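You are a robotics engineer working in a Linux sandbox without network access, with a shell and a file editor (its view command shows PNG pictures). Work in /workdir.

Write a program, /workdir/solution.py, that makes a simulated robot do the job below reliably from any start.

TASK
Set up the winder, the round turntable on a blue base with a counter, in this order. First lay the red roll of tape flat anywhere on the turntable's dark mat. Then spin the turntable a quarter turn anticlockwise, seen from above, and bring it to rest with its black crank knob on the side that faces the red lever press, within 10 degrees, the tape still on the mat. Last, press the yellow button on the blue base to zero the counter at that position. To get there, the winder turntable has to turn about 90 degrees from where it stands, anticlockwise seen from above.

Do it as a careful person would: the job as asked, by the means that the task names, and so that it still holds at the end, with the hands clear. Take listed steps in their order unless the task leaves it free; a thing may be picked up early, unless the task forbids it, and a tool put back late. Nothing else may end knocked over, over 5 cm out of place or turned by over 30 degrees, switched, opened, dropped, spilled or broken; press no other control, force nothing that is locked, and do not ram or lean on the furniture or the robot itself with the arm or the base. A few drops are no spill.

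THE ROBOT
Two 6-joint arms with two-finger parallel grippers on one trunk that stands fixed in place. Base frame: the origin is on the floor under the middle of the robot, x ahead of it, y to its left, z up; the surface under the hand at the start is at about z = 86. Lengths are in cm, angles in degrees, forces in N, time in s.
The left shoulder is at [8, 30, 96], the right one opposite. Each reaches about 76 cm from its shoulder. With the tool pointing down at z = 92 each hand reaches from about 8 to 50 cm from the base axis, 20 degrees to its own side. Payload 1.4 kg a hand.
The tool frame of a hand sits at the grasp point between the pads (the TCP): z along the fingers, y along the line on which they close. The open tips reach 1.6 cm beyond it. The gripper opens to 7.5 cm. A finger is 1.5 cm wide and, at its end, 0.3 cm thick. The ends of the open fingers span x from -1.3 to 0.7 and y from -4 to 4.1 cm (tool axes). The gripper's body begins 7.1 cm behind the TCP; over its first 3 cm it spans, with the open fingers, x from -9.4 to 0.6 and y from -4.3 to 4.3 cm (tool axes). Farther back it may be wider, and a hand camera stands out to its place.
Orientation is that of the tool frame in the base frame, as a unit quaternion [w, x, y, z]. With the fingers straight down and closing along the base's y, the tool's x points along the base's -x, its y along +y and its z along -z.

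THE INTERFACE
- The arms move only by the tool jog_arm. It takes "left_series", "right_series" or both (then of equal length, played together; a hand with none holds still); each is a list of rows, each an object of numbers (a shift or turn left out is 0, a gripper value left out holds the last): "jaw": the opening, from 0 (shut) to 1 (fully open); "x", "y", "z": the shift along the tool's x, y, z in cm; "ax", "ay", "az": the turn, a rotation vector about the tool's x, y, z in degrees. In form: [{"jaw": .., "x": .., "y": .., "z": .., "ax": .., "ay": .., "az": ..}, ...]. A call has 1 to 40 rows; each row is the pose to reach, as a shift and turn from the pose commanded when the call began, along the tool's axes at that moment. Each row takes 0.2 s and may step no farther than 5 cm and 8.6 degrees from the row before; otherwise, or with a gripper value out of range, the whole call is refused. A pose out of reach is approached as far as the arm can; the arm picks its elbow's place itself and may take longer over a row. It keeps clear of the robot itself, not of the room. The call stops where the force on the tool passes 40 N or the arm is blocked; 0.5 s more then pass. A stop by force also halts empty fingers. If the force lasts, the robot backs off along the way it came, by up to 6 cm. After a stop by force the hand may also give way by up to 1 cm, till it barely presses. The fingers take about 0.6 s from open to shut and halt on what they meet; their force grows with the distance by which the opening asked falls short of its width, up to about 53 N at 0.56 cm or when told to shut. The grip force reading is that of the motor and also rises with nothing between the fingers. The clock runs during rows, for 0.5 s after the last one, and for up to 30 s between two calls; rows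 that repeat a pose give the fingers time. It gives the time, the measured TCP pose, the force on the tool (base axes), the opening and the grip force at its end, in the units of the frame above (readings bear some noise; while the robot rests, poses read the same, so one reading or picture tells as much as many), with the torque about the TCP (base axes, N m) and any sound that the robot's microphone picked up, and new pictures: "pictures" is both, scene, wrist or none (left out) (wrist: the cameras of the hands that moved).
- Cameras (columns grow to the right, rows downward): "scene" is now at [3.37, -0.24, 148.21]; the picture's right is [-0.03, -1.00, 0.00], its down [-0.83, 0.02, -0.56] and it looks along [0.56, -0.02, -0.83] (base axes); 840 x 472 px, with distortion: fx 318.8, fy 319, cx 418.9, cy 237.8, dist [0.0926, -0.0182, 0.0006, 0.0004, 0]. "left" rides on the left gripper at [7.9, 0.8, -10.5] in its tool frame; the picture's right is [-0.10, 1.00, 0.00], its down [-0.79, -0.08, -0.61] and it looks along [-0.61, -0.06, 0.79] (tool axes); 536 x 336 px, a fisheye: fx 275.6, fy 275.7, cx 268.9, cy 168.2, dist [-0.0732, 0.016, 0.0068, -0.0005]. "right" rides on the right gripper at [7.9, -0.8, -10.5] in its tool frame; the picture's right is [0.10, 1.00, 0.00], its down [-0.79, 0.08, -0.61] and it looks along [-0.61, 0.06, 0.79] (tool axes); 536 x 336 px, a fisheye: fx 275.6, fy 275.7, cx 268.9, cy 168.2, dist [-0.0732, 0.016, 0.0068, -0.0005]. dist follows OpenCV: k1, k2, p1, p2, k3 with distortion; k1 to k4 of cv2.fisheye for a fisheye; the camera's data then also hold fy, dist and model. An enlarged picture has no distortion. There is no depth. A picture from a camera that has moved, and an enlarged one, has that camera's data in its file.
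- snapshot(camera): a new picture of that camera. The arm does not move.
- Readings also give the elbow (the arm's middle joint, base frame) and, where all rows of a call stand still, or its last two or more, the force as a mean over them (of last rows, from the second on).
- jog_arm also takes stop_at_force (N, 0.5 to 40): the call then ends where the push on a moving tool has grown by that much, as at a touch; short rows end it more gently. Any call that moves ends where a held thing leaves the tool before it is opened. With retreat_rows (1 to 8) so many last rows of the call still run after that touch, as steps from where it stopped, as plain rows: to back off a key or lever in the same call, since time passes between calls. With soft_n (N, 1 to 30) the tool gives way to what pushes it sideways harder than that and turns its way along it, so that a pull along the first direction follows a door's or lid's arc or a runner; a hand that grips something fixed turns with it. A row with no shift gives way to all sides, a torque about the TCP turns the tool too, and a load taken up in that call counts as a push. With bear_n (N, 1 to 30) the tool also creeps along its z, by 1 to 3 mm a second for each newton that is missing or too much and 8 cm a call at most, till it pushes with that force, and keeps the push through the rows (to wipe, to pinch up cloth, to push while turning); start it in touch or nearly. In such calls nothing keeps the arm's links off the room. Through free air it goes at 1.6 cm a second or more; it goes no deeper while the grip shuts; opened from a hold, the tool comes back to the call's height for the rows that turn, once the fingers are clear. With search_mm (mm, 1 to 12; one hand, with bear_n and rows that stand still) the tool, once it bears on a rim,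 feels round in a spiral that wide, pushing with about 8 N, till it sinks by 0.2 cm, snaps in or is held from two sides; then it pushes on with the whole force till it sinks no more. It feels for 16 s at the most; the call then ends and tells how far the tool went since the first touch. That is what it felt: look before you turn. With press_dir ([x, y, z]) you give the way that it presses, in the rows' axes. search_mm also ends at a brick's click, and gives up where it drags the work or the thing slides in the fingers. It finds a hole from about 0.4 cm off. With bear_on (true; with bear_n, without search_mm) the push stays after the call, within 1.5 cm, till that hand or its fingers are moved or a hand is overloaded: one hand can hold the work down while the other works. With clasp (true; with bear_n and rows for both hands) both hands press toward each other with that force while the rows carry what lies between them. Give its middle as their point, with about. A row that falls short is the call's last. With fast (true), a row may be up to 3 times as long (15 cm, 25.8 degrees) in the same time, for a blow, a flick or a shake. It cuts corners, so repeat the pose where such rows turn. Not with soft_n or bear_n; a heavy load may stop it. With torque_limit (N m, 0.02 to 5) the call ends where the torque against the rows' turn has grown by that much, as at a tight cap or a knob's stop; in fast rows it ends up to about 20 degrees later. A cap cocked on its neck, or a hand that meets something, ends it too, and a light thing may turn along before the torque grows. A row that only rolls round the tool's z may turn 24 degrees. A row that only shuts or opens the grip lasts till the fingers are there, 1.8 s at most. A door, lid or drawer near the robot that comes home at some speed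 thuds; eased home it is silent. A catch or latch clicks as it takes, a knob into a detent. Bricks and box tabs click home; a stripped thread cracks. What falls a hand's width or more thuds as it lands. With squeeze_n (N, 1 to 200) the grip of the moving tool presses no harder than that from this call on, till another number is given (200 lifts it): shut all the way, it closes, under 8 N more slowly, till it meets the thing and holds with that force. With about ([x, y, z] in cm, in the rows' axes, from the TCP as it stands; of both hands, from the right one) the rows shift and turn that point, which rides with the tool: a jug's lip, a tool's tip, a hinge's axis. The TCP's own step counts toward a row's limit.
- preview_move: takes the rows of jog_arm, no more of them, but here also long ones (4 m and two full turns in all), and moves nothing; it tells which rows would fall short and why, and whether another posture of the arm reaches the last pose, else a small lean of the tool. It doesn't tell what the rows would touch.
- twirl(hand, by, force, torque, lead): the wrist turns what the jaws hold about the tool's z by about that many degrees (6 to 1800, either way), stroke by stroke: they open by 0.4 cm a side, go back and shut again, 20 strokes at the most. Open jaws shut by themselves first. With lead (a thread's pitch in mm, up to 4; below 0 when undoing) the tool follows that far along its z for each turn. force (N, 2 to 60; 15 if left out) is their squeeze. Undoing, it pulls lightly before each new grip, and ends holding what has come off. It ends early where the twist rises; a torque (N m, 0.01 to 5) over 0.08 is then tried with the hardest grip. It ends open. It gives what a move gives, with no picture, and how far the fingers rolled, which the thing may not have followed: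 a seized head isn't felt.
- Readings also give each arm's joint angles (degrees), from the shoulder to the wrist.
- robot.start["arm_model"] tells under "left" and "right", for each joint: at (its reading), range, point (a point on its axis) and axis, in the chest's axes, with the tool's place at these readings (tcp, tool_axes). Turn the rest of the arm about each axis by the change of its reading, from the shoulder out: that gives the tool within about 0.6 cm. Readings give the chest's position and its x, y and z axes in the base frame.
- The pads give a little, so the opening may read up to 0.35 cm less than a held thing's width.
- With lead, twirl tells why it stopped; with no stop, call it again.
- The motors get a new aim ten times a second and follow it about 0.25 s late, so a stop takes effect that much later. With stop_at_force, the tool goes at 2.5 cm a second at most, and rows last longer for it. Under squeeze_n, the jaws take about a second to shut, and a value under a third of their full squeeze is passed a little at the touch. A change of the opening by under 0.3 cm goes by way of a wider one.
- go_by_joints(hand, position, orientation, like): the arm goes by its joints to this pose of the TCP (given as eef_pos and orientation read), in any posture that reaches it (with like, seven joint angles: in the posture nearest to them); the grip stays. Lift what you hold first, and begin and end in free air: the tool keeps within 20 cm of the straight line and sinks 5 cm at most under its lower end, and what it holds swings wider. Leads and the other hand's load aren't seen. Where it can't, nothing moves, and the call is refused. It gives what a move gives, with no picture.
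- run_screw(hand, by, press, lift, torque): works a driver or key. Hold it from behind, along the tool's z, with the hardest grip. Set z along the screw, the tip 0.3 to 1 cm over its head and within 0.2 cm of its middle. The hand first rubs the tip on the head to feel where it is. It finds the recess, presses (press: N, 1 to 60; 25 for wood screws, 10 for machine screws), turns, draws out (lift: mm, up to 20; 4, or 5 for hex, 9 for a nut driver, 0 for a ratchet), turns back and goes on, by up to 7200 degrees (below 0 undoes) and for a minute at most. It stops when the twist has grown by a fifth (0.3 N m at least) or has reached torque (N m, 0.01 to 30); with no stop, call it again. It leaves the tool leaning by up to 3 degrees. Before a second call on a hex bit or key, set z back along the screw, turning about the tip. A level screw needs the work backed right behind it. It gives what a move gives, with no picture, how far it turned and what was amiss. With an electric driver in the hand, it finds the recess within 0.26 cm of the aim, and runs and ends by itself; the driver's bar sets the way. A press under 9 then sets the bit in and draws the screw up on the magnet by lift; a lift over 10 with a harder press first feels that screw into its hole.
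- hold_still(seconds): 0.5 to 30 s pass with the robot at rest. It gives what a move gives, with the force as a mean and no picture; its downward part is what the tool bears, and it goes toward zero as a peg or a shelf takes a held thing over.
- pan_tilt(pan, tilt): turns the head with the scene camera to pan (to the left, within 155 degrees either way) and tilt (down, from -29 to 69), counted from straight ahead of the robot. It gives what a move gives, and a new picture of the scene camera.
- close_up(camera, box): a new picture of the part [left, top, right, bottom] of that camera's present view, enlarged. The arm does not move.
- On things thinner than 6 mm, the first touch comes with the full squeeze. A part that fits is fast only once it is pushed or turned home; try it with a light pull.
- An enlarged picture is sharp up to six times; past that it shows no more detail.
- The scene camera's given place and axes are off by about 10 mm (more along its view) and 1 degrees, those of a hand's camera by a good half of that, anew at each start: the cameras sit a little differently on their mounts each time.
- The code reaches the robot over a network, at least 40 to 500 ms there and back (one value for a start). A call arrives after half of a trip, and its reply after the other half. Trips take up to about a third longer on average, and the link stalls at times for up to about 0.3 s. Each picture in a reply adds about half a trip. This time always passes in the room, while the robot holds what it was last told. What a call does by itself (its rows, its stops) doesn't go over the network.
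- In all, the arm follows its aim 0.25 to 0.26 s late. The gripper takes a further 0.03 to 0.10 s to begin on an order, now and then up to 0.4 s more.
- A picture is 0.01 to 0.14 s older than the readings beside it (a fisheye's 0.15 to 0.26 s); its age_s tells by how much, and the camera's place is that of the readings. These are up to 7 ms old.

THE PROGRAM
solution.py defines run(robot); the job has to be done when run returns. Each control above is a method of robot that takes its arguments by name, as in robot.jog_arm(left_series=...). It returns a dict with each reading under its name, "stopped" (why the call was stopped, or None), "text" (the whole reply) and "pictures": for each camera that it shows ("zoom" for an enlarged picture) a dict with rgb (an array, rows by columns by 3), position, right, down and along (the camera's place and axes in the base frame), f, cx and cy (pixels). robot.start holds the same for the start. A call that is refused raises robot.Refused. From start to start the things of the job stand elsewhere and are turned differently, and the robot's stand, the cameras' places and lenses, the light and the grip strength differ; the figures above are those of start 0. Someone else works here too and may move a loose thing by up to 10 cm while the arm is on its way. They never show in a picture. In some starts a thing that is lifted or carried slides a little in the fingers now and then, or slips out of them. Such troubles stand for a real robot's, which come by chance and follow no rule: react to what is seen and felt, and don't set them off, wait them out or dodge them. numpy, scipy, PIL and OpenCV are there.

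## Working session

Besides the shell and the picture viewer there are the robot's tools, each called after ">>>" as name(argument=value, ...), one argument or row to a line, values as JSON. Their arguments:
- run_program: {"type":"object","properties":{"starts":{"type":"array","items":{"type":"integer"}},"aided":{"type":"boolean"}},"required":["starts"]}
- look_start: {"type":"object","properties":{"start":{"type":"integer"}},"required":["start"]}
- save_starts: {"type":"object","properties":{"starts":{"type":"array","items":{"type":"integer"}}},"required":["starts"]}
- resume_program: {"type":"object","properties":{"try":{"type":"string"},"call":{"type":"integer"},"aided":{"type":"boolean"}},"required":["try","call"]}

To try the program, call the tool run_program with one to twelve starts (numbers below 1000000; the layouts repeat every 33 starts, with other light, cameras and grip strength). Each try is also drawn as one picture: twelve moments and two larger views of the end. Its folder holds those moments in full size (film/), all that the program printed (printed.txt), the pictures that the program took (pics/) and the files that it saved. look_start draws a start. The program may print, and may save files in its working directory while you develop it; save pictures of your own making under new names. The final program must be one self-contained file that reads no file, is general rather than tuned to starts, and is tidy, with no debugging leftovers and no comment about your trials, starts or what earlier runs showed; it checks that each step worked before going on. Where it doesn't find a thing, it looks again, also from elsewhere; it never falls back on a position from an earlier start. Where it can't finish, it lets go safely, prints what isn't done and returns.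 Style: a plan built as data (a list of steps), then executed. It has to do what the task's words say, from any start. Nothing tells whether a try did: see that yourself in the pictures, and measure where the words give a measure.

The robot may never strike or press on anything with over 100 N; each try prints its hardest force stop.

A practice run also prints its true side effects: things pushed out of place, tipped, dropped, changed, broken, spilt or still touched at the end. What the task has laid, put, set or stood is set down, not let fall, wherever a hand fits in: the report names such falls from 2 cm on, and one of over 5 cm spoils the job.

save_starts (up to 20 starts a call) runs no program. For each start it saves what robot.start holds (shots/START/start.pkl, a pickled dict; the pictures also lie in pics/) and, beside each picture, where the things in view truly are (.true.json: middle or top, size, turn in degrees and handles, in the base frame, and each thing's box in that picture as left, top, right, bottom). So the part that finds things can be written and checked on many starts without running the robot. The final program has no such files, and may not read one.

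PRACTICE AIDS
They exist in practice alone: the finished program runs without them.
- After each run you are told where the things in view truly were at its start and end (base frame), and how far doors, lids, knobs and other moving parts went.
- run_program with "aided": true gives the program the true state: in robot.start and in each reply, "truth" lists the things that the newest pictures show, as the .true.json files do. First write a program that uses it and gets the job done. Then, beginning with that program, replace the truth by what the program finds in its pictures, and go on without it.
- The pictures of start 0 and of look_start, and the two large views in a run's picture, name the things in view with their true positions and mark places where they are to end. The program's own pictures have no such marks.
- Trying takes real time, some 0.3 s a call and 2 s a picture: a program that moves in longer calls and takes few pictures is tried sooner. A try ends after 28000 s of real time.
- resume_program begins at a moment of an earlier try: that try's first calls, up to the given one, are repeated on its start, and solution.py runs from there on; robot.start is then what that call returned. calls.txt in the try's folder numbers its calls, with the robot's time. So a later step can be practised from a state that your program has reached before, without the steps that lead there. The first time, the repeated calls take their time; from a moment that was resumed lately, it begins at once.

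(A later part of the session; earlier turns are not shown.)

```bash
            if norm(patch - place) < 15 and abs(patch[2] - place[2]) < 4:
                prior = np.r_[self.error, patch[:2]]
                guess = prior + np.r_[0, 0, place[2] - patch[2], np.zeros(5)]
                fits.append(view.fit(model, [TAPE_ROLL, TAPE_HOLE], prior, [0.5, 0.5, 1.5, 1.5, 3, 2, 5, 5], guess))
        numbers, shares = max(fits, key=lambda fit: sum(fit[1]), default=(None, [0, 0]))
        if min(shares) < 0.5:
            raise Setback(f"the {self.side} camera does not show the tape lying where it was")
        self.error = numbers[:6]
        return np.r_[numbers[6:], place[2]]

    def sight_held_tape(self):
        """The middle of the held tape in the tool frame."""
        patches = [carry(self.mount, patch) for patch in self.look().red_patches()]
        middle = min(patches, key=norm, default=None)
        if middle is None or norm(middle) > 4.0:
            raise Setback("the tape is not between the fingers")
        return middle * [1, 0, 1]

    # -- room

    def clearance(self, pose, opening, winder, knob):
        """The least gap between the hand and the knob, and between its camera and what lies below."""
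        across = np.linspace(0, 1, 4)
        fingers = [(0.6, side * (opening / 2 + share * np.interp(z, [-5.5, -1, 1.6], [2.5, 0.8, 0.3])), z)
                   for z in np.arange(1.6, -8.5, -1) for share in across for side in (-1, 1)]
        body = list(product([0.6], np.linspace(-4.3, 4.3, 9), [-7.1, -8.5, -10]))
        stalk = np.linspace([-1.5, 0, -12.5], self.stated_mount[:3, 3], 9)
        points = carry(inv(winder) @ pose, np.r_[fingers, body, stalk])
        camera = points[-1]

        def to_post(foot, radius, top):
            return np.hypot(np.maximum(norm(points[:, :2] - foot[:2], axis=1) - radius, 0),
                            np.maximum(points[:, 2] - top, 0)).min()

        return min(to_post(polar(KNOB_ORBIT, knob), KNOB_RADIUS, KNOB_TOP),
                   to_post(np.zeros(2), SPINDLE_RADIUS, SPINDLE_TOP),
                   norm(camera - np.clip(camera, *COUNTER_BOX)) - 1.8,
                   np.hypot(max(norm(camera[:2]) - RIM_RADIUS, 0), max(camera[2], 0)) - 1.8)

    def stance(self, places, heading, point=TIP, leans=range(LOW_LEAN, HIGH_LEAN + 1)):
        """The least lean that reaches all places, and the poses there; None if out of reach."""
        for lean in leans:
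            poses = [tool_pose(place, heading, lean, point) for place in places]
            if all(self.reaches(pose) for pose in poses):
                return lean, poses
        return None


# ---------------------------------------------------------------- the job

class Job:
    """What is known about the bench, and the steps that work on it."""

    def __init__(self, robot):
        self.robot = robot
        self.head = Head(robot)
        self.hands = [Hand(robot, side) for side in ("left", "right")]
        self.winder = self.knob = self.goal = self.tape = self.hand = None
        self.zeroed = False

    # -- getting ready and looking

    def get_ready(self):
        for hand in self.hands:
            if hand.mount is None:
                hand.calibrate(hand.look())
            hand.rise(BENCH_Z + 7)
            hand.park()
            if hand.mount is None:
                hand.calibrate(hand.look())

    def inspect(self):
        """Measure the winder, its knob and the tape; look elsewhere and move the arms if one is hidden."""
        self.knob = self.tape = None
        for swing in (None, 50):
            for hand in self.hands if swing else []:
                hand.park(swing)
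            for view in self.head.views():
                measured = self.head.measure_winder(view) if self.knob is None else None
                if measured:
                    winder, self.knob, zoom = measured
                    if self.winder is None:
                        self.winder, self.goal = winder, self.knob + QUARTER_TURN
                        self.hand = min(self.hands, key=lambda hand: norm(winder[:3, 3] - hand.base))
                    self.latest_winder = winder
                    self.tape = self.head.find_tape(zoom, winder)
                if self.knob is not None:
                    self.tape = self.tape or self.head.find_tape(view, self.latest_winder)
                if self.tape:
                    self.tape_spot = carry(inv(self.latest_winder), self.tape.place)
                    return

    def withdraw(self):
        """Bring the hands clear; a tape still held is first set down."""
        for hand in self.hands:
            if norm((hand.pose[:3, 3] - hand.base)[:2]) > 26:
                hand.rise(BENCH_Z + MAT_HEIGHT + KNOB_TOP + 1.5)
                hand.go(drawn_back(hand.pose, 8, 1), tolerance=1.5)
                hand.park()

    def face_winder(self, side_step=0.0):
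        """Hold the hand in front of the winder and measure it from there."""
        hand = self.hand
        place = self.winder[:3, 3] + polar(-21, hand.heading_to(self.winder[:3, 3]) + side_step, 6.5)
        hand.go(tool_pose(place, bearing(self.winder[:3, 3] - place) - side_step / 2, LOW_LEAN), tolerance=0.8)
        knob = hand.sight_winder(self.winder)
        if knob is not None:
            self.knob = knob

    # -- checks

    def is_ready(self):
        return self.knob is not None and all(hand.mount is not None for hand in self.hands)

    def tape_is_on_mat(self):
        return (self.tape is not None and abs(self.tape.axis[2]) > 0.97 and self.tape_spot[2] > 0
                and norm(self.tape_spot[:2]) < MAT_RADIUS - TAPE_RADIUS + 0.3)

    def knob_faces_press(self):
        return self.knob is not None and abs(wrap(self.goal - self.knob)) < TURN_TOLERANCE

    def counter_is_zeroed(self):
        return self.zeroed

    # -- the tape

    def pick_tape(self, hand):
        def grasp(place):
            return tool_pose(place + (0.25 - TAPE_HEIGHT / 2) * UP, hand.heading_to(place), LOW_LEAN)

        place = self.tape.place.copy()
        place[2] = BENCH_Z + TAPE_HEIGHT / 2
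        hand.grip(FULL_OPENING)
        for _ in range(4):
            hand.go(drawn_back(grasp(place), 5.0, 5.5))
            previous, place = place, hand.sight_tape(place)
            if norm(place - previous) < 3.0:
                break
        hand.go(drawn_back(grasp(place), 2.5, 3.0), tolerance=0.3, speed=6.0)
        previous, place = place, hand.sight_tape(place)
        if norm(place - previous) > 1.5:
            raise Setback("the tape was moved")
        hand.lower(grasp(place))
        hand.grip(0.0)
        if not 1.8 * TAPE_RADIUS < hand.opening < 2.15 * TAPE_RADIUS:
            hand.grip(FULL_OPENING)
            raise Setback("the fingers did not close across the tape")
        hand.holding = True
        hand.rise(BENCH_Z + 5.0)

    def spot_on_mat(self, held):
        """The pose that lays the held tape on the mat with the least lean, clear of the knob."""
        hand = self.hand
        nearest = bearing(carry(inv(self.winder), hand.base))
        for radius in (7.0, 7.5, 8.5, 9.5, 10.3):
            options = []
            for angle, swing in product(np.arange(-80, 81, 5), np.arange(-20, 21, 5)):
                place = carry(self.winder, polar(radius, nearest + angle, TAPE_HEIGHT / 2))
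                heading = hand.heading_to(place) + swing
                stance = hand.stance([place], heading, held, range(LOW_LEAN, HIGH_LEAN + 1, 2))
                if stance:
                    lean, (pose,) = stance
                    gap = min(hand.clearance(drawn_back(pose, back, up), FULL_OPENING, self.winder, self.knob)
                              for back, up in ((0, 0), (2, 2.5), (5, 2.5), (8, 2.5)))
                    if gap > 1.0:
                        options.append((lean - 4 * min(gap, 2.0) + abs(swing) / 5, pose))
            if options:
                return min(options, key=lambda option: option[0])[1]
        raise Setback("no spot on the mat is within reach")

    def lay_tape(self):
        if self.tape is None:
            raise Setback("the tape is nowhere to be seen")
        hand = self.hand
        self.pick_tape(hand)
        self.face_winder(side_step=-15 * hand.sign)
        pose = self.spot_on_mat(hand.sight_held_tape())
        hand.go(drawn_back(pose, 12.0, 3.5), tolerance=1.0)
        hand.go(drawn_back(pose, 1.2, 2.5), speed=8.0)
        hand.lower(pose)
        hand.grip(FULL_OPENING)
        hand.go(drawn_back(pose, 1.5, 3.0), speed=5.0)
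        hand.go(drawn_back(pose, 9.0, 6.5), tolerance=1.5)

    # -- the turntable

    def plan_stroke(self, angle):
        """Poses that draw the fingertips along the rim through an angle, clear of the knob."""
        hand = self.hand
        nearest = bearing(carry(inv(self.winder), hand.base))
        track = (MAT_RADIUS + RIM_RADIUS) / 2
        shares = np.linspace(0, 1, 7)
        options = []
        for aside, swing in product(np.arange(-45, 46, 5), (-10, 0, 10)):
            places = carry(self.winder, [polar(track, nearest + aside + (share - 0.5) * angle, RIM_Z) for share in shares])
            stance = hand.stance(places, hand.heading_to(places[3]) + swing, leans=range(LOW_LEAN + 4, HIGH_LEAN + 1, 2))
            if stance:
                lean, poses = stance
                gap = min(hand.clearance(drawn_back(poses[k], back, up), 0.0, self.winder, self.knob + shares[k] * angle)
                          for k in (0, 3, 6) for back, up in ((0, 0), (3, 3), (6, 5)))
                if gap > 1.2:
                    options.append((lean - 4 * min(gap, 2.5) + abs(swing) / 5 + abs(aside) / 20, poses))
        if not options:
            raise Setback("no stretch of the rim is within reach")
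        return min(options, key=lambda option: option[0])[1]

    def turn_table(self):
        hand = self.hand
        hand.grip(0.0)
        for _ in range(6):
            self.face_winder()
            remaining = wrap(self.goal - self.knob)
            if abs(remaining) < TURN_TOLERANCE - 1.5:
                return
            poses = self.plan_stroke(remaining / np.ceil(abs(remaining) / 50))
            hand.go(drawn_back(poses[0], 6.0, 6.5), tolerance=1.0)
            hand.go(drawn_back(poses[0], 1.0, 2.5), speed=8.0)
            hand.lower(poses[0])
            hand.follow([hand.pose], speed=3.0, press=1.5)
            hand.follow(poses[1:], speed=3.0, press=1.5)
            hand.rise(self.winder[2, 3] + 3.0)
            hand.go(drawn_back(poses[-1], 6.0, 6.5), tolerance=1.0)

    # -- the button

    def press_button(self):
        hand = self.hand
        hand.grip(0.0)
        self.face_winder()
        button = carry(self.winder, BUTTON)
        _, (pose,) = hand.stance([button], hand.heading_to(button))
        hand.go(drawn_back(pose, 1.5, 3.5), tolerance=0.3, speed=8.0)
        hand.sight_winder(self.winder)
        hand.lower(pose)
        for depth in (0.5, 1.0, 1.0, 1.0):
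            hand.look()
            hand.follow([frame(-depth * UP) @ hand.pose], speed=3.0)
        hand.look()
        self.zeroed = True
        hand.follow([frame(6 * UP) @ hand.pose], speed=4.0)


Step = namedtuple("Step", "aim act check tries")

PLAN = [
    Step("find the winder with the hands ready", Job.get_ready, Job.is_ready, 2),
    Step("lay the tape flat on the mat", Job.lay_tape, Job.tape_is_on_mat, 3),
    Step("turn the knob a quarter turn, to the press", Job.turn_table, Job.knob_faces_press, 2),
    Step("press the yellow button", Job.press_button, Job.counter_is_zeroed, 2),
]


def run(robot):
    job = Job(robot)
    tries = Counter()
    while True:
        open_steps = [step for step in PLAN if not step.check(job)]
        if not open_steps:
            print("Done.")
            return
        step = open_steps[0]
        if tries[step] == step.tries:
            print("Not done: " + "; ".join(step.aim for step in open_steps) + ".")
            return
        tries[step] += 1
        job.zeroed = False
        for action in (step.act, Job.withdraw, Job.inspect):
            try:
                action(job)
            except (Setback, robot.Refused) as trouble:
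                print(f"While trying to {step.aim}: {trouble}.")
E
cat > devtail.py <<'E'


# ---- development logging (not part of the final program)
import pickle as _pickle, sys as _sys, traceback as _tb
np.set_printoptions(precision=2, suppress=True, linewidth=170)
_run = run
_NOTES = open('notes.txt', 'w')
def _note(*a): print(*a, file=_NOTES, flush=True)
class _Log:
    def __init__(s, robot):
        s._r = robot; s.start = robot.start; s.Refused = robot.Refused; s.log = [('start', {}, robot.start)]
    def __getattr__(s, n):
        f = getattr(s._r, n)
        def g(**k):
            r = f(**k); s.log.append((n, k, r))
            if n == 'jog_arm':
                side = 'left' if 'left_series' in k else 'right'; rows = k[side + '_series']
                extra = [l for l in r['text'].split('\n') if not l.startswith(('t:', 'left_', 'right_', 'chest', 'head', 'left joints', 'right joints'))]
                _note('  #%d' % (len(s.log) - 1), r['t'], side[0], len(rows), r[side + '_eef_pos'], 'F', r[side + '_contact_force'], 'w', r[side + '_width'], 'el', r[side + '_joint angles'][3], r['stopped'] or '', *extra)
            else: _note('  #%d' % (len(s.log) - 1), n, k)
            return r
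        return g
def _trace(cls, name, show):
    f = getattr(cls, name)
    def g(self, *a, **k):
        try: r = f(self, *a, **k)
        except Setback as e: _note(name, 'SETBACK', e); raise
        _note(name, *show(self, a, r)); return r
    setattr(cls, name, g)
_lean = lambda p: (p[:3, 3], 'head %.1f lean %.1f' % (bearing(p[:3, 2]), np.degrees(np.arccos(-p[2, 2]))))
_trace(View, 'fit', lambda s, a, r: (r[0], np.array(r[1])))
_trace(Hand, 'sight_winder', lambda s, a, r: (s.error, 'knob', r, *_lean(s.pose)))
_trace(Hand, 'sight_tape', lambda s, a, r: (s.error, 'tape', r, *_lean(s.pose)))
_trace(Hand, 'sight_held_tape', lambda s, a, r: (r,))
_trace(Hand, 'lower', lambda s, a, r: (*_lean(a[0]), 'miss', s.pose[:3, 3] - a[0][:3, 3], 'tip', carry(s.pose, TIP)))
_trace(Job, 'inspect', lambda s, a, r: (None if s.winder is None else (s.winder[:3, 3], round(bearing(s.winder[:3, 0]), 1)), 'knob', s.knob, 'goal', s.goal, s.tape, getattr(s, 'tape_spot', None)))
def run(robot):
    rb = _Log(robot)
    try: _run(rb)
    finally: _pickle.dump(rb.log, open('log.pkl', 'wb'))
E
cat > t7.py <<'E'
# offline check of the scene and finger vision on the saved starts
import pickle,json,time,main
from main import *
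np.set_printoptions(precision=2,suppress=True,linewidth=170)
class Fake:
    def __init__(s,st): s.start=st
for s in range(40):
    st=pickle.load(open(f'shots/{s}/start.pkl','rb')); T={t['name']:t for t in json.load(open(f'shots/{s}/pics/000_scene.true.json'))['things']}
    t0=time.time(); v=View(st['pictures']['scene']); h=Head(None); d=h.dark_disc(v)
    W=frame(T['winder mat']['top']); tp=h.find_tape(v,frame(d)); c=[]
    for side in ('left','right'):
        H=Hand(Fake(st),side); H.calibrate(View(st['pictures'][side])); c.append(None if H.mount is None else (H.mount-H.stated_mount)[:3,3])
    print(s,d-W[:3,3],None if tp is None else (tp.place-T['insulating tape']['centre'],round(float(tp.axis[2]),2)),*c,'%.1f'%(time.time()-t0))
E
python3 t7.py
```

```text
0 [ 3. -1.  0.] (array([ 1.11, -0.29,  0.58]), 1.0) [ 0.74 -0.09 -0.76] [-0.11 -0.11  0.42] 0.1
1 [-4.  0.  0.] (array([-0.6 ,  0.31, -0.99]), 1.0) [-0.54 -0.49  0.28] [-0.54  0.01  0.96] 0.2
2 [-1.  0.  0.] (array([ 0.46,  0.12, -0.45]), 1.0) [-0.06  0.26 -0.56] [-0.73 -0.24  0.16] 0.1
3 [-3. -2.  0.] (array([-1.71, -1.73, -0.28]), 1.0) [-0.21 -0.13  0.45] [ 0.49 -0.79  0.16] 0.1
4 [-1.  2.  0.] (array([ 0.44,  0.61, -0.69]), 1.0) [-0.41 -0.21 -0.06] [-0.   -0.63 -0.37] 0.1
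5 [0. 1. 0.] (array([-0.64,  0.62,  0.56]), 1.0) [ 0.02 -0.29  0.85] [ 0.44  0.26 -0.29] 0.3
6 [-2.  1.  0.] (array([-0.23,  0.58, -0.79]), 1.0) [-0.    0.3  -0.18] [-0.48 -0.34 -0.11] 0.2
7 [0. 0. 0.] (array([ 0.34, -0.93, -0.5 ]), 1.0) [ 0.13 -0.47 -0.61] [-0.26 -0.22  0.18] 0.1
8 [-4.  0.  0.] (array([-0.61, -0.21, -1.05]), 1.0) [ 1.57 -0.43 -0.67] [0.19 0.17 0.17] 0.2
9 [-1. -3.  0.] (array([-0.57, -1.08,  0.11]), 1.0) [-1.04  0.39  0.8 ] [ 0.62 -0.19 -0.77] 0.1
10 [-3.  2.  0.] (array([-2.03,  0.48, -0.28]), 1.0) [-0.51  0.37  0.3 ] [-0.81 -0.59  0.29] 0.3
11 [0. 0. 0.] (array([ 2.05,  0.  , -1.21]), 1.0) [0.11 0.33 0.66] [0.41 0.17 0.29] 0.2
12 [-3.  0.  0.] (array([-1.47, -0.53, -0.53]), 1.0) [-0.98 -0.2   0.79] [-0.63  0.93  0.73] 0.2
13 [-3.  0.  0.] (array([-0.8 , -0.12, -0.92]), 1.0) [-0.36 -0.56  0.73] [-0.4   0.42  0.13] 0.2
14 [1. 3. 0.] (array([ 0.91,  2.11, -0.23]), 1.0) [ 0.86  0.42 -0.24] [-0.57 -0.01  0.02] 0.2
15 [-2.  1.  0.] (array([-0.35,  1.83, -0.49]), 1.0) [-0.29  0.36  0.04] [ 0.32 -0.94 -0.65] 0.4
16 [0. 1. 0.] (array([ 0.99,  0.69, -0.29]), 1.0) [-0.58 -0.57  0.3 ] [-0.83  0.44  0.74] 0.3
17 [-2.  0.  0.] (array([ 0.7 , -0.14, -1.24]), 1.0) [-0.13  0.02  0.3 ] [-0.47 -0.24  0.43] 0.3
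18 [ 2. -1.  0.] (array([1.5 , 0.49, 0.14]), 1.0) [ 0.66 -0.27 -0.37] [ 0.88 -0.31 -1.13] 0.3
19 [ 0. -1.  0.] (array([-0.51,  0.33,  0.45]), 1.0) [ 1.35 -0.27 -1.09] [-0.01  0.31 -0.34] 0.2
20 [3. 0. 0.] (array([ 1.99,  0.43, -0.17]), 1.0) [ 0.48  0.12 -0.19] [-0.61 -0.62 -0.15] 0.2
21 [0. 1. 0.] (array([ 1.14,  1.25, -0.6 ]), 1.0) [ 0.26 -0.14 -0.24] [-0.13 -0.12 -0.02] 0.2
22 [ 1. -2.  0.] (array([ 1.06, -0.81, -0.34]), 1.0) [0.15 0.07 0.21] [ 0.26 -0.18  0.05] 0.2
23 [-2.  1.  0.] (array([ 0.7 ,  0.89, -1.05]), 1.0) [ 0.4  -0.44 -0.33] [ 0.34 -0.1  -0.57] 0.3
24 [ 1. -1.  0.] (array([ 1.44,  0.27, -0.63]), 1.0) [ 0.29  0.26 -1.1 ] [-0.24  0.76 -0.1 ] 0.2
25 [ 0. -1.  0.] (array([-1.02, -0.08,  0.47]), 1.0) [ 0.55  0.08 -0.26] [-0.12  0.38  0.2 ] 0.3
26 [-1. -2.  0.] (array([-0.9 , -1.36, -0.32]), 1.0) [-0.34 -0.06  0.6 ] [-0.2   0.9  -0.01] 0.2
27 [1. 2. 0.] (array([ 0.27,  0.58, -0.47]), 1.0) [-0.59 -0.37  0.56] [-0.27  0.31  0.19] 0.3
28 [-4.  0.  0.] (array([-1.42, -0.77, -0.92]), 1.0) [-0.33 -0.2   0.35] [ 0.9  -0.36 -0.65] 0.3
29 [ 0. -2.  0.] (array([ 0.6 , -0.32, -0.51]), 1.0) [0.21 0.39 0.1 ] [ 0.13  0.12 -0.2 ] 0.3
30 [-3.  1.  0.] (array([-0.18,  0.79, -1.05]), 1.0) [ 0.45  0.15 -0.67] [ 0.51 -0.5  -0.77] 0.3
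31 [-1. -1.  0.] (array([-0.11, -0.07, -0.4 ]), 1.0) [-0.75  0.26  1.23] [-0.18 -0.69  0.5 ] 0.3
32 [-3.  1.  0.] (array([-0.96,  0.33, -1.42]), 1.0) [0.34 0.51 0.2 ] [-0.58  0.15  0.36] 0.2
33 [3. 1. 0.] (array([ 3.21,  0.34, -0.24]), 1.0) [ 0.79 -0.16 -0.8 ] [ 0.69 -0.27 -1.22] 0.2
34 [ 1. -2.  0.] (array([ 1.54, -1.17, -1.  ]), 1.0) [-0.26 -0.18  0.41] [ 0.61 -0.19  0.39] 0.2
35 [2. 1. 0.] (array([ 2.07,  0.49, -0.12]), 1.0) [-0.96  0.03  0.59] [-0.29 -0.02  0.01] 0.2
36 [0. 4. 0.] (array([ 0.68,  2.57, -0.68]), 1.0) [0.14 0.08 0.  ] [-0.06 -0.31 -0.31] 0.2
37 [3. 2. 0.] (array([ 2.08,  0.72, -0.4 ]), 1.0) [0.61 0.17 0.02] [-0.98 -0.22  0.8 ] 0.2
38 [-2. -1.  0.] (array([ 0.1 , -1.46, -1.01]), 1.0) [-0.17 -0.06 -0.01] [-0.53  0.33  0.53] 0.2
39 [ 0. -1.  0.] (array([-0.19, -1.04,  0.12]), 1.0) [-0.14 -0.41  0.14] [-0.08 -0.57 -0.21] 0.3
```

```bash
cd /workdir && ls && wc -l main.py && cat -n main.py | sed -n 1,420p
```

```text
__pycache__
devlib.py
devtail.py
geo.py
kin.py
main.py
mont.py
pics
runs
shots
solution.py
start0
t1.py
t2.py
t3.py
t4.py
t5.py
t6.py
t7.py
tab.py
v
vis.py
758 main.py
     1	"""Set up the winder: lay the red tape on the mat, turn the table a quarter turn, zero the counter.
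     2	
     3	The scene camera finds the things and checks each step. The hand's camera measures the fingers
     4	against the thing just before they touch it, because the arm's readings are not exact enough.
     5	Lengths are in cm, angles in degrees, and poses are 4 x 4 matrices.
     6	"""
     7	from collections import Counter, namedtuple
     8	from itertools import product
     9	
    10	import cv2
    11	import numpy as np
    12	from numpy.linalg import inv, norm
    13	from scipy.ndimage import map_coordinates
    14	from scipy.spatial.transform import Rotation
    15	
    16	# The winder, in its own frame: origin in the middle of the mat, z up, the counter towards -x.
    17	BENCH_Z = 86.0
    18	MAT_HEIGHT = 5.3
    19	MAT_RADIUS = 11.0
    20	RIM_RADIUS, RIM_Z = 14.3, -0.2
    21	SPINDLE_RADIUS, SPINDLE_TOP = 1.1, 7.7
    22	KNOB_ORBIT, KNOB_RADIUS, KNOB_TOP = 13.2, 0.9, 4.9
    23	BUTTON = np.array([-16.1, -3.5, -1.25])
    24	COUNTER_BOX = np.array([[-18.5, -6.2, -5.3], [-9.0, 6.2, -1.2]])
    25	QUARTER_TURN = 90.0
    26	TURN_TOLERANCE = 4.0
    27	
    28	TAPE_RADIUS, TAPE_CORE, TAPE_HEIGHT = 3.1, 2.02, 1.9
    29	
    30	# The arm, and points of the hand in the tool frame.
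    31	ARM_BASE = {"left": np.array([6.0, 30.0, 96.0]), "right": np.array([6.0, -30.0, 96.0])}
    32	SHOULDER_OFFSET, ARM_LENGTH, WRIST_LINK = 2.0, 51.6, 7.4
    33	WRIST = np.array([-4.4, 0.0, -16.6])
    34	TIP = np.array([0.6, 0.0, 1.58])
    35	FULL_OPENING = 7.5
    36	# The hand leans forward to reach; its camera then hangs below it and limits the lean.
    37	LOW_LEAN, HIGH_LEAN = 46, 68
    38	UP = np.array([0.0, 0.0, 1.0])
    39	
    40	
    41	class Setback(Exception):
    42	    """A step did not go as planned and has to be tried again."""
    43	
    44	
    45	# ---------------------------------------------------------------- geometry
    46	
    47	def turn(vector):
    48	    return Rotation.from_rotvec(vector, degrees=True).as_matrix()
    49	
    50	
    51	def turn_vector(matrix):
    52	    return Rotation.from_matrix(matrix[:3, :3]).as_rotvec(degrees=True)
    53	
    54	
    55	def frame(position=(0, 0, 0), axes=np.eye(3)):
    56	    pose = np.eye(4)
    57	    pose[:3, :3], pose[:3, 3] = axes, position
    58	    return pose
    59	
    60	
    61	def offset(six):
    62	    """The pose given by a shift and a rotation vector."""
    63	    return frame(six[:3], turn(six[3:6]))
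    64	
    65	
    66	def carry(pose, points):
    67	    return np.asarray(points, float) @ pose[:3, :3].T + pose[:3, 3]
    68	
    69	
    70	def polar(radius, angle, z=0.0):
    71	    return np.array([radius * np.cos(np.radians(angle)), radius * np.sin(np.radians(angle)), z])
    72	
    73	
    74	def bearing(vector):
    75	    return np.degrees(np.arctan2(vector[1], vector[0]))
    76	
    77	
    78	def wrap(angle):
    79	    return (angle + 180.0) % 360.0 - 180.0
    80	
    81	
    82	def ring(radius, z, count=48):
    83	    return np.array([polar(radius, angle, z) for angle in np.arange(count) * 360.0 / count])
    84	
    85	
    86	def tool_pose(place, heading, lean, point=TIP):
    87	    """The pose that puts a point of the hand at a place, the fingers leaning from down towards heading."""
    88	    axes = turn(heading * UP) @ turn([0.0, 180.0 - lean, 0.0])
    89	    return frame(place - axes @ point, axes)
    90	
    91	
    92	def drawn_back(pose, back, up):
    93	    return frame(polar(-back, bearing(pose[:3, 2]), up)) @ pose
    94	
    95	
    96	# ---------------------------------------------------------------- pictures
    97	
    98	# An outline that shows in one colour channel, higher inside than outside by at least `contrast`.
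    99	# Solid shapes are given by points whose hull is seen, the others by the line itself.
   100	Shape = namedtuple("Shape", "points channel contrast solid")
   101	
   102	MAT = Shape(np.r_[ring(MAT_RADIUS, 0.0, 72), ring(MAT_RADIUS, RIM_Z, 72)], "dark", 8, True)
   103	BUTTON_CAP = Shape(np.r_[ring(0.8, 0.0), ring(0.92, -0.12), ring(0.92, -0.5)] + BUTTON, "yellow", 15, True)
   104	KNOB = Shape(np.r_[ring(KNOB_RADIUS, 1.0), ring(KNOB_RADIUS, KNOB_TOP - 0.3), ring(0.6, KNOB_TOP)]
   105	             + [KNOB_ORBIT, 0, 0], "dark", 4, True)
   106	TAPE_ROLL = Shape(np.r_[ring(TAPE_RADIUS, TAPE_HEIGHT / 2), ring(TAPE_RADIUS, -TAPE_HEIGHT / 2)], "red", 12, True)
   107	TAPE_HOLE = Shape(ring(TAPE_CORE, TAPE_HEIGHT / 2), "not red", 10, True)
   108	FINGER_EDGE = np.array([(-2.55, 0, -1.15), (-1.97, 0, -0.18), (-1.53, 0, 0.45), (-0.48, 0, 1.56), (0.5, 0, 1.57),
   109	                        (0.6, 0.3, 1.55), (0.6, 0.46, 0.63), (0.6, 0.76, -1.05), (0.6, 1.32, -2.46),
   110	                        (0.6, 1.81, -3.62)])
   111	
   112	
   113	class View:
   114	    """A picture with its camera. `seen` always means the pose of a thing in the camera's frame."""
   115	
   116	    def __init__(self, picture):
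   117	        axes = Rotation.from_matrix(np.c_[picture["right"], picture["down"], picture["along"]]).as_matrix()
   118	        self.pose = frame(picture["position"], axes)
   119	        self.focal = np.array([picture["f"], picture.get("fy", picture["f"])])
   120	        self.centre = np.array([picture["cx"], picture["cy"]])
   121	        self.fisheye = picture.get("model") == "fisheye"
   122	        self.distortion = np.array(picture.get("dist", np.zeros(5)), float)
   123	        r, g, b = np.moveaxis(cv2.GaussianBlur(picture["rgb"].astype(np.float32), (0, 0), 0.7), 2, 0)
   124	        red = r - (g + b) / 2
   125	        self.channels = {"dark": -(r + g + b) / 5, "yellow": np.minimum(r, g) - b, "red": red, "not red": -red}
   126	        self.red_mask = (r > 1.6 * np.maximum(g, b)) & (red > 25)
   127	
   128	    def project(self, points):
   129	        k = self.distortion
   130	        if self.fisheye:
   131	            off_axis = np.hypot(points[:, 0], points[:, 1]) + 1e-9
   132	            angle = np.arctan2(off_axis, points[:, 2])
   133	            flat = points[:, :2] * (angle * np.polyval([*k[::-1], 1], angle ** 2) / off_axis)[:, None]
   134	        else:
   135	            x, y = np.clip(points[:, :2] / np.maximum(points[:, 2:], 1e-3), -1.8, 1.8).T
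   136	            q = x * x + y * y
   137	            gain = np.polyval([k[4], k[1], k[0], 1], q)
   138	            flat = np.c_[x * gain + 2 * k[2] * x * y + k[3] * (q + 2 * x * x),
   139	                         y * gain + 2 * k[3] * x * y + k[2] * (q + 2 * y * y)]
   140	        return flat * self.focal + self.centre
   141	
   142	    def rays(self, pixels):
   143	        undistort = cv2.fisheye.undistortPoints if self.fisheye else cv2.undistortPoints
   144	        flat = undistort(((pixels - self.centre) / self.focal)[:, None], np.eye(3), self.distortion)[:, 0]
   145	        rays = np.c_[flat, np.ones(len(flat))]
   146	        return rays / norm(rays, axis=1, keepdims=True)
   147	
   148	    def sample(self, channel, pixels):
   149	        return map_coordinates(self.channels[channel], [pixels[..., 1], pixels[..., 0]], order=1, cval=np.nan)
   150	
   151	    def outline(self, seen, shape):
   152	        """Evenly spaced points on a shape's outline, with their pixels and outward normals."""
   153	        points = shape.points
   154	        pixels = self.project(carry(seen, points))
   155	        if shape.solid:
   156	            hull = cv2.convexHull(pixels.astype(np.float32), returnPoints=False).ravel()
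   157	            points, pixels = points[np.r_[hull, hull[0]]], pixels[np.r_[hull, hull[0]]]
   158	        length = np.r_[0, np.cumsum(norm(np.diff(pixels, axis=0), axis=1))]
   159	        marks = np.linspace(0, length[-1], int(np.clip(length[-1] / 3, 16, 120)) + 1)
   160	        points = np.stack([np.interp(marks, length, column) for column in points.T], axis=1)
   161	        along = np.diff(self.project(carry(seen, points)), axis=0)
   162	        points = (points[1:] + points[:-1]) / 2
   163	        normals = np.c_[along[:, 1], -along[:, 0]] / (norm(along, axis=1, keepdims=True) + 1e-9)
   164	        return points, self.project(carry(seen, points)), normals
   165	
   166	    def match(self, seen, shape, shifts=np.zeros((1, 2))):
   167	        """How well the outline lies on an edge (-1 to 1), for each shift of it in the picture."""
   168	        _, pixels, normals = self.outline(seen, shape)
   169	        inside, outside = (self.sample(shape.channel, pixels + shifts[:, None] + side * normals) for side in (-2.5, 2.5))
   170	        return np.clip(np.nan_to_num(inside - outside) / (2 * shape.contrast), -1, 1).mean(axis=1)
   171	
   172	    def best_shift(self, seen, shapes, reach):
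   173	        """The score of the best shift in the picture, and the sideways move in space that gives it."""
   174	        shifts = np.array(list(product(np.arange(-reach, reach + 1, 3.0), repeat=2)))
   175	        scores = sum(self.match(seen, shape, shifts) for shape in shapes)
   176	        middle = carry(seen, np.concatenate([shape.points for shape in shapes]).mean(axis=0, keepdims=True))
   177	        ray = self.rays(self.project(middle) + shifts[scores.argmax()])[0]
   178	        return scores.max(), ray * norm(middle) - middle[0]
   179	
   180	    def edges(self, seen, shape, reach):
   181	        """The edge nearest to each point of the outline, within `reach` pixels."""
   182	        points, pixels, normals = self.outline(seen, shape)
   183	        steps = np.arange(-reach - 1.5, reach + 1.6, 0.5)
   184	        profile = self.sample(shape.channel, pixels[:, None] + normals[:, None] * steps[:, None])
   185	        drop, steps = np.nan_to_num(profile[:, :-4] - profile[:, 4:]), steps[2:-2]
   186	        peak = 1 + (drop * (1 - 0.4 * (steps / reach) ** 2))[:, 1:-1].argmax(axis=1)
   187	        before, at, after = (drop[np.arange(len(peak)), peak + k] for k in (-1, 0, 1))
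   188	        distance = steps[peak] + np.clip(0.25 * (before - after) / np.minimum(before - 2 * at + after, -1e-6), -0.5, 0.5)
   189	        found = (at > shape.contrast) & ~np.isnan(profile).any(axis=1)
   190	        return points, pixels + normals * distance[:, None], normals, found
   191	
   192	    def fit(self, model, shapes, prior, spread, guess=None, reaches=(10, 6, 4, 3, 2)):
   193	        """Adjust the numbers that `model` turns into a seen pose until the outlines lie on edges.
   194	
   195	        Gives the numbers and, for each shape, the share of its outline that was confirmed.
   196	        """
   197	        def misses(numbers, points, edges, normals):
   198	            return ((self.project(carry(model(numbers), points)) - edges) * normals).sum(axis=1)
   199	
   200	        numbers = np.array(prior if guess is None else guess, float)
   201	        trust = 1 / np.square(spread)
   202	        for reach in reaches:
   203	            parts = [self.edges(model(numbers), shape, reach) for shape in shapes]
   204	            *data, found = (np.concatenate(column) for column in zip(*parts))
   205	            for _ in range(3):
   206	                miss = misses(numbers, *data)
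   207	                slopes = np.stack([(misses(numbers + step, *data) - miss) / 1e-3
   208	                                   for step in 1e-3 * np.eye(len(numbers))], axis=1)
   209	                weighted = slopes.T * found / (1 + (3 * miss / reach) ** 2) / (reach / 2) ** 2
   210	                numbers = numbers - np.linalg.solve(weighted @ slopes + np.diag(trust),
   211	                                                    weighted @ miss + trust * (numbers - prior))
   212	        return numbers, [np.mean(found & (abs(misses(numbers, *data)) < 1.5)) for *data, found in parts]
   213	
   214	    def red_patches(self):
   215	        """Where the tape's middle would be, in the camera's frame, if a red patch were the tape."""
   216	        mask = cv2.morphologyEx(self.red_mask.astype(np.uint8), cv2.MORPH_CLOSE, np.ones((3, 3), np.uint8))
   217	        places = []
   218	        for contour in cv2.findContours(mask, cv2.RETR_EXTERNAL, cv2.CHAIN_APPROX_NONE)[0]:
   219	            if cv2.contourArea(contour) < 40:
   220	                continue
   221	            rays = self.rays(cv2.convexHull(contour)[:, 0].astype(float))
   222	            gaps = norm(rays[:, None] - rays, axis=2)
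   223	            middle = rays[list(np.unravel_index(gaps.argmax(), gaps.shape))].sum(axis=0)
   224	            places.append(middle / norm(middle) * 2.06 * TAPE_RADIUS / gaps.max())
   225	        return places
   226	
   227	    def knob_angle(self, seen):
   228	        """The knob's bearing from the spindle in the winder's frame, or None if it is hidden."""
   229	        def model(numbers):
   230	            return seen @ frame(axes=turn(numbers[0] * UP))
   231	
   232	        def darkness(angle):
   233	            barrel = carry(model([angle]), [(KNOB_ORBIT, 0, z) for z in np.linspace(1.2, KNOB_TOP - 0.5, 6)])
   234	            return np.nan_to_num(self.sample("dark", self.project(barrel)), nan=-150).mean()
   235	
   236	        angles = np.arange(0, 360, 2.0)
   237	        best = max(angles, key=lambda angle: self.match(model([angle]), KNOB)[0] + darkness(angle) / 50)
   238	        (angle,), (share,) = self.fit(model, [KNOB], [best], [3.0], reaches=(5, 3, 2))
   239	        return angle if share > 0.4 else None
   240	
   241	
   242	# ---------------------------------------------------------------- the head
   243	
   244	Tape = namedtuple("Tape", "place axis")
   245	
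   246	
   247	class Head:
   248	    """The scene camera. Its mount error is learnt from the winder, which stands level on the bench."""
   249	
   250	    GAZES = [(0, 48), (25, 42), (-25, 42), (0, 62)]
   251	
   252	    def __init__(self, robot):
   253	        self.robot = robot
   254	        self.correction = np.eye(4)
   255	
   256	    def views(self):
   257	        """Pictures of the bench, from one gaze after another."""
   258	        for pan, tilt in self.GAZES:
   259	            yield View(self.robot.pan_tilt(pan=pan, tilt=tilt)["pictures"]["scene"])
   260	
   261	    def seen(self, view, pose):
   262	        return inv(view.pose @ self.correction) @ pose
   263	
   264	    def enlarge(self, view, place, radius):
   265	        pixels = view.project(carry(self.seen(view, frame(place)), np.r_[ring(radius, -4), ring(radius, 4)]))
   266	        height, width = view.red_mask.shape
   267	        box = np.clip(np.r_[pixels.min(axis=0), pixels.max(axis=0)], 0, [width, height] * 2)
   268	        if min(box[2:] - box[:2]) < 20:
   269	            return view
   270	        return View(self.robot.close_up(camera="scene", box=[int(side) for side in box])["pictures"]["zoom"])
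   271	
   272	    def dark_disc(self, view):
   273	        """The place at the mat's height that looks most like a dark disc inside a light ring."""
   274	        places = np.array(list(product(np.arange(35, 105.0), np.arange(-60, 60.0), [BENCH_Z + MAT_HEIGHT])))
   275	        inner, outer = (view.sample("dark", view.project(carry(self.seen(view, np.eye(4)), (
   276	            places[:, None] + ring(radius, 0, 24)).reshape(-1, 3)))) for radius in (9.3, 12.7))
   277	        votes = np.clip(np.nan_to_num(np.log((outer - 5) / (inner - 5))) / 0.4, -1, 1)
   278	        return places[votes.reshape(len(places), -1).mean(axis=1).argmax()]
   279	
   280	    def measure_winder(self, view):
   281	        """The winder's pose, the knob's angle and the enlarged picture that shows them, or None."""
   282	        place = self.dark_disc(view)
   283	        zoom = self.enlarge(view, place, 19.0)
   284	
   285	        def winder(numbers):
   286	            return frame([*numbers[6:8], place[2]], turn(numbers[8] * UP))
   287	
   288	        def model(numbers):
   289	            return inv(zoom.pose @ offset(numbers)) @ winder(numbers)
   290	
   291	        spread = [1.0] * 3 + [1.0] * 3 + [10.0, 10.0, 30.0]
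   292	        prior = np.r_[np.zeros(6), place[:2], 0.0]
   293	        guess = np.r_[self.correction[:3, 3], turn_vector(self.correction), prior[6:]]
   294	        guess, _ = zoom.fit(model, [MAT], prior, spread, guess, reaches=(20, 14, 8, 4))
   295	        yaws = np.arange(-180, 180, 1.5)
   296	        caps = np.array([carry(model(np.r_[guess[:8], yaw]), BUTTON) for yaw in yaws])
   297	        yellow = np.nan_to_num(zoom.sample("yellow", zoom.project(caps)))
   298	        prior[8] = guess[8] = yaws[np.convolve(yellow, np.ones(5), "same").argmax()]
   299	        numbers, shares = zoom.fit(model, [MAT, BUTTON_CAP], prior, spread, guess)
   300	        knob = zoom.knob_angle(model(numbers)) if min(shares) > 0.45 else None
   301	        if knob is None:
   302	            return None
   303	        self.correction = offset(numbers)
   304	        return winder(numbers), knob, zoom
   305	
   306	    def find_tape(self, view, winder):
   307	        """The red roll wherever it lies, stands or leans, or None."""
   308	        camera = view.pose @ self.correction
   309	        best_share, best = 0.6, None
   310	        for patch in view.red_patches():
   311	            ray = camera[:3, :3] @ patch / norm(patch)
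   312	            for axis in [UP] + [polar(1, angle) for angle in range(0, 180, 30)]:
   313	                rest = TAPE_HEIGHT / 2 if axis is UP else TAPE_RADIUS
   314	                place = camera[:3, 3] + ray * (winder[2, 3] + rest - camera[2, 3]) / ray[2]
   315	                if norm((place - winder[:3, 3])[:2]) > RIM_RADIUS:
   316	                    place = camera[:3, 3] + ray * (BENCH_Z + rest - camera[2, 3]) / ray[2]
   317	                if not 0.7 < norm(place - camera[:3, 3]) / norm(patch) < 1.25:
   318	                    continue
   319	                axes = turn(90 * np.cross(UP, axis if axis @ ray < 0 else -axis))
   320	
   321	                def model(numbers):
   322	                    return inv(camera) @ frame(place) @ offset(numbers) @ frame(axes=axes)
   323	
   324	                numbers, shares = view.fit(model, [TAPE_ROLL, TAPE_HOLE], np.zeros(6), [3, 3, 1, 8, 8, 8],
   325	                                           reaches=(6, 4, 2))
   326	                if np.mean(shares) > best_share:
   327	                    pose = camera @ model(numbers)
   328	                    best_share, best = np.mean(shares), Tape(pose[:3, 3], pose[:3, 2])
   329	                if axis is UP and np.mean(shares) > 0.85:
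   330	                    break
   331	        return best
   332	
   333	
   334	# ---------------------------------------------------------------- the hands
   335	
   336	class Hand:
   337	    """One arm. Poses are where the hand truly is; `error` says how that differs from the readings."""
   338	
   339	    def __init__(self, robot, side):
   340	        self.robot, self.side, self.base = robot, side, ARM_BASE[side]
   341	        self.sign = 1 if side == "left" else -1
   342	        self.error = np.zeros(6)
   343	        self.pressed = 0.0
   344	        self.holding = False
   345	        self.note(robot.start)
   346	        self.stated_mount = inv(self.reading) @ View(robot.start["pictures"][side]).pose
   347	        self.mount = None
   348	
   349	    def note(self, reply):
   350	        w, *xyz = reply[self.side + "_orientation"]
   351	        self.reading = frame(reply[self.side + "_eef_pos"], Rotation.from_quat([*xyz, w]).as_matrix())
   352	        self.opening = reply[self.side + "_width"]
   353	
   354	    def true(self, reading, error):
   355	        return frame(error[:3]) @ reading @ frame(WRIST, turn(error[3:6])) @ frame(-WRIST)
   356	
   357	    def as_read(self, pose):
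   358	        return frame(-self.error[:3]) @ pose @ frame(WRIST, turn(-self.error[3:])) @ frame(-WRIST)
   359	
   360	    @property
   361	    def pose(self):
   362	        return self.true(self.reading, self.error)
   363	
   364	    def heading_to(self, place):
   365	        return bearing(place - self.base)
   366	
   367	    def reaches(self, pose, margin=0.6):
   368	        reading = self.as_read(pose)
   369	        wrist = carry(reading, WRIST) - self.base
   370	        outward = polar(1, bearing(wrist))
   371	        link = outward * (reading[:3, 2] @ outward) + UP * reading[2, 2]
   372	        return norm(wrist - WRIST_LINK * link / norm(link) - SHOULDER_OFFSET * outward) < ARM_LENGTH - margin
   373	
   374	    # -- moving
   375	
   376	    def jog(self, rows, **options):
   377	        reply = self.robot.jog_arm(**{self.side + "_series": rows}, **options)
   378	        self.note(reply)
   379	        if self.holding and self.opening < 1.6 * TAPE_RADIUS:
   380	            self.holding = False
   381	            raise Setback("the tape slipped out of the fingers")
   382	        if reply["stopped"]:
   383	            self.pressed = 0.0
   384	            raise Setback(f"the {self.side} arm was stopped: {reply['stopped']}")
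   385	
   386	    def follow(self, path, speed=15.0, press=0.0):
   387	        """Go through the poses in straight lines, aiming `press` cm below them."""
   388	        aims = [frame(-self.pressed * UP) @ self.reading] + [frame(-press * UP) @ self.as_read(pose) for pose in path]
   389	        places = np.array([aim[:3, 3] for aim in aims])
   390	        turns = np.array([turn_vector(inv(aims[0]) @ aim) for aim in aims])
   391	        seconds = np.maximum(norm(np.diff(places, axis=0), axis=1) / speed, norm(np.diff(turns, axis=0), axis=1) / 25)
   392	        clock = np.r_[0, np.cumsum(seconds + 1e-6)]
   393	        count = int(np.ceil(1.25 * clock[-1] / 0.2)) + 1
   394	        even = np.arange(1, count + 1) / count
   395	        ticks = clock[-1] * (even - 0.25 * np.sin(2 * np.pi * even) / (2 * np.pi))
   396	        steps = [aims[0] @ offset([np.interp(tick, clock, column) for column in np.c_[
   397	            (places - places[0]) @ aims[0][:3, :3], turns].T]) for tick in np.r_[ticks, clock[-1]]]
   398	        origin, self.pressed = aims[0], press
   399	        for first in range(0, len(steps), 40):
   400	            moves = [inv(origin) @ step for step in steps[first:first + 40]]
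   401	            self.jog([dict(zip(("x", "y", "z", "ax", "ay", "az"), map(float, np.r_[move[:3, 3], turn_vector(move)])))
   402	                      for move in moves])
   403	            origin = origin @ moves[-1]
   404	
   405	    def go(self, pose, tolerance=0.5, speed=15.0):
   406	        """Go to a pose through free air, making up for what the soft joints lag."""
   407	        for _ in range(4):
   408	            self.follow([pose], speed)
   409	            miss = norm(self.pose[:3, 3] - pose[:3, 3])
   410	            if miss < tolerance:
   411	                return
   412	        if miss > tolerance + 1.0:
   413	            raise Setback(f"the {self.side} hand stays {miss:.1f} cm short of its goal")
   414	
   415	    def lower(self, pose):
   416	        """Come down to a pose from above in shrinking steps, so that the lag is steady at the end."""
   417	        for _ in range(6):
   418	            height = self.pose[2, 3] - pose[2, 3]
   419	            if height < 0.9:
   420	                self.follow([pose], speed=3.0)
```

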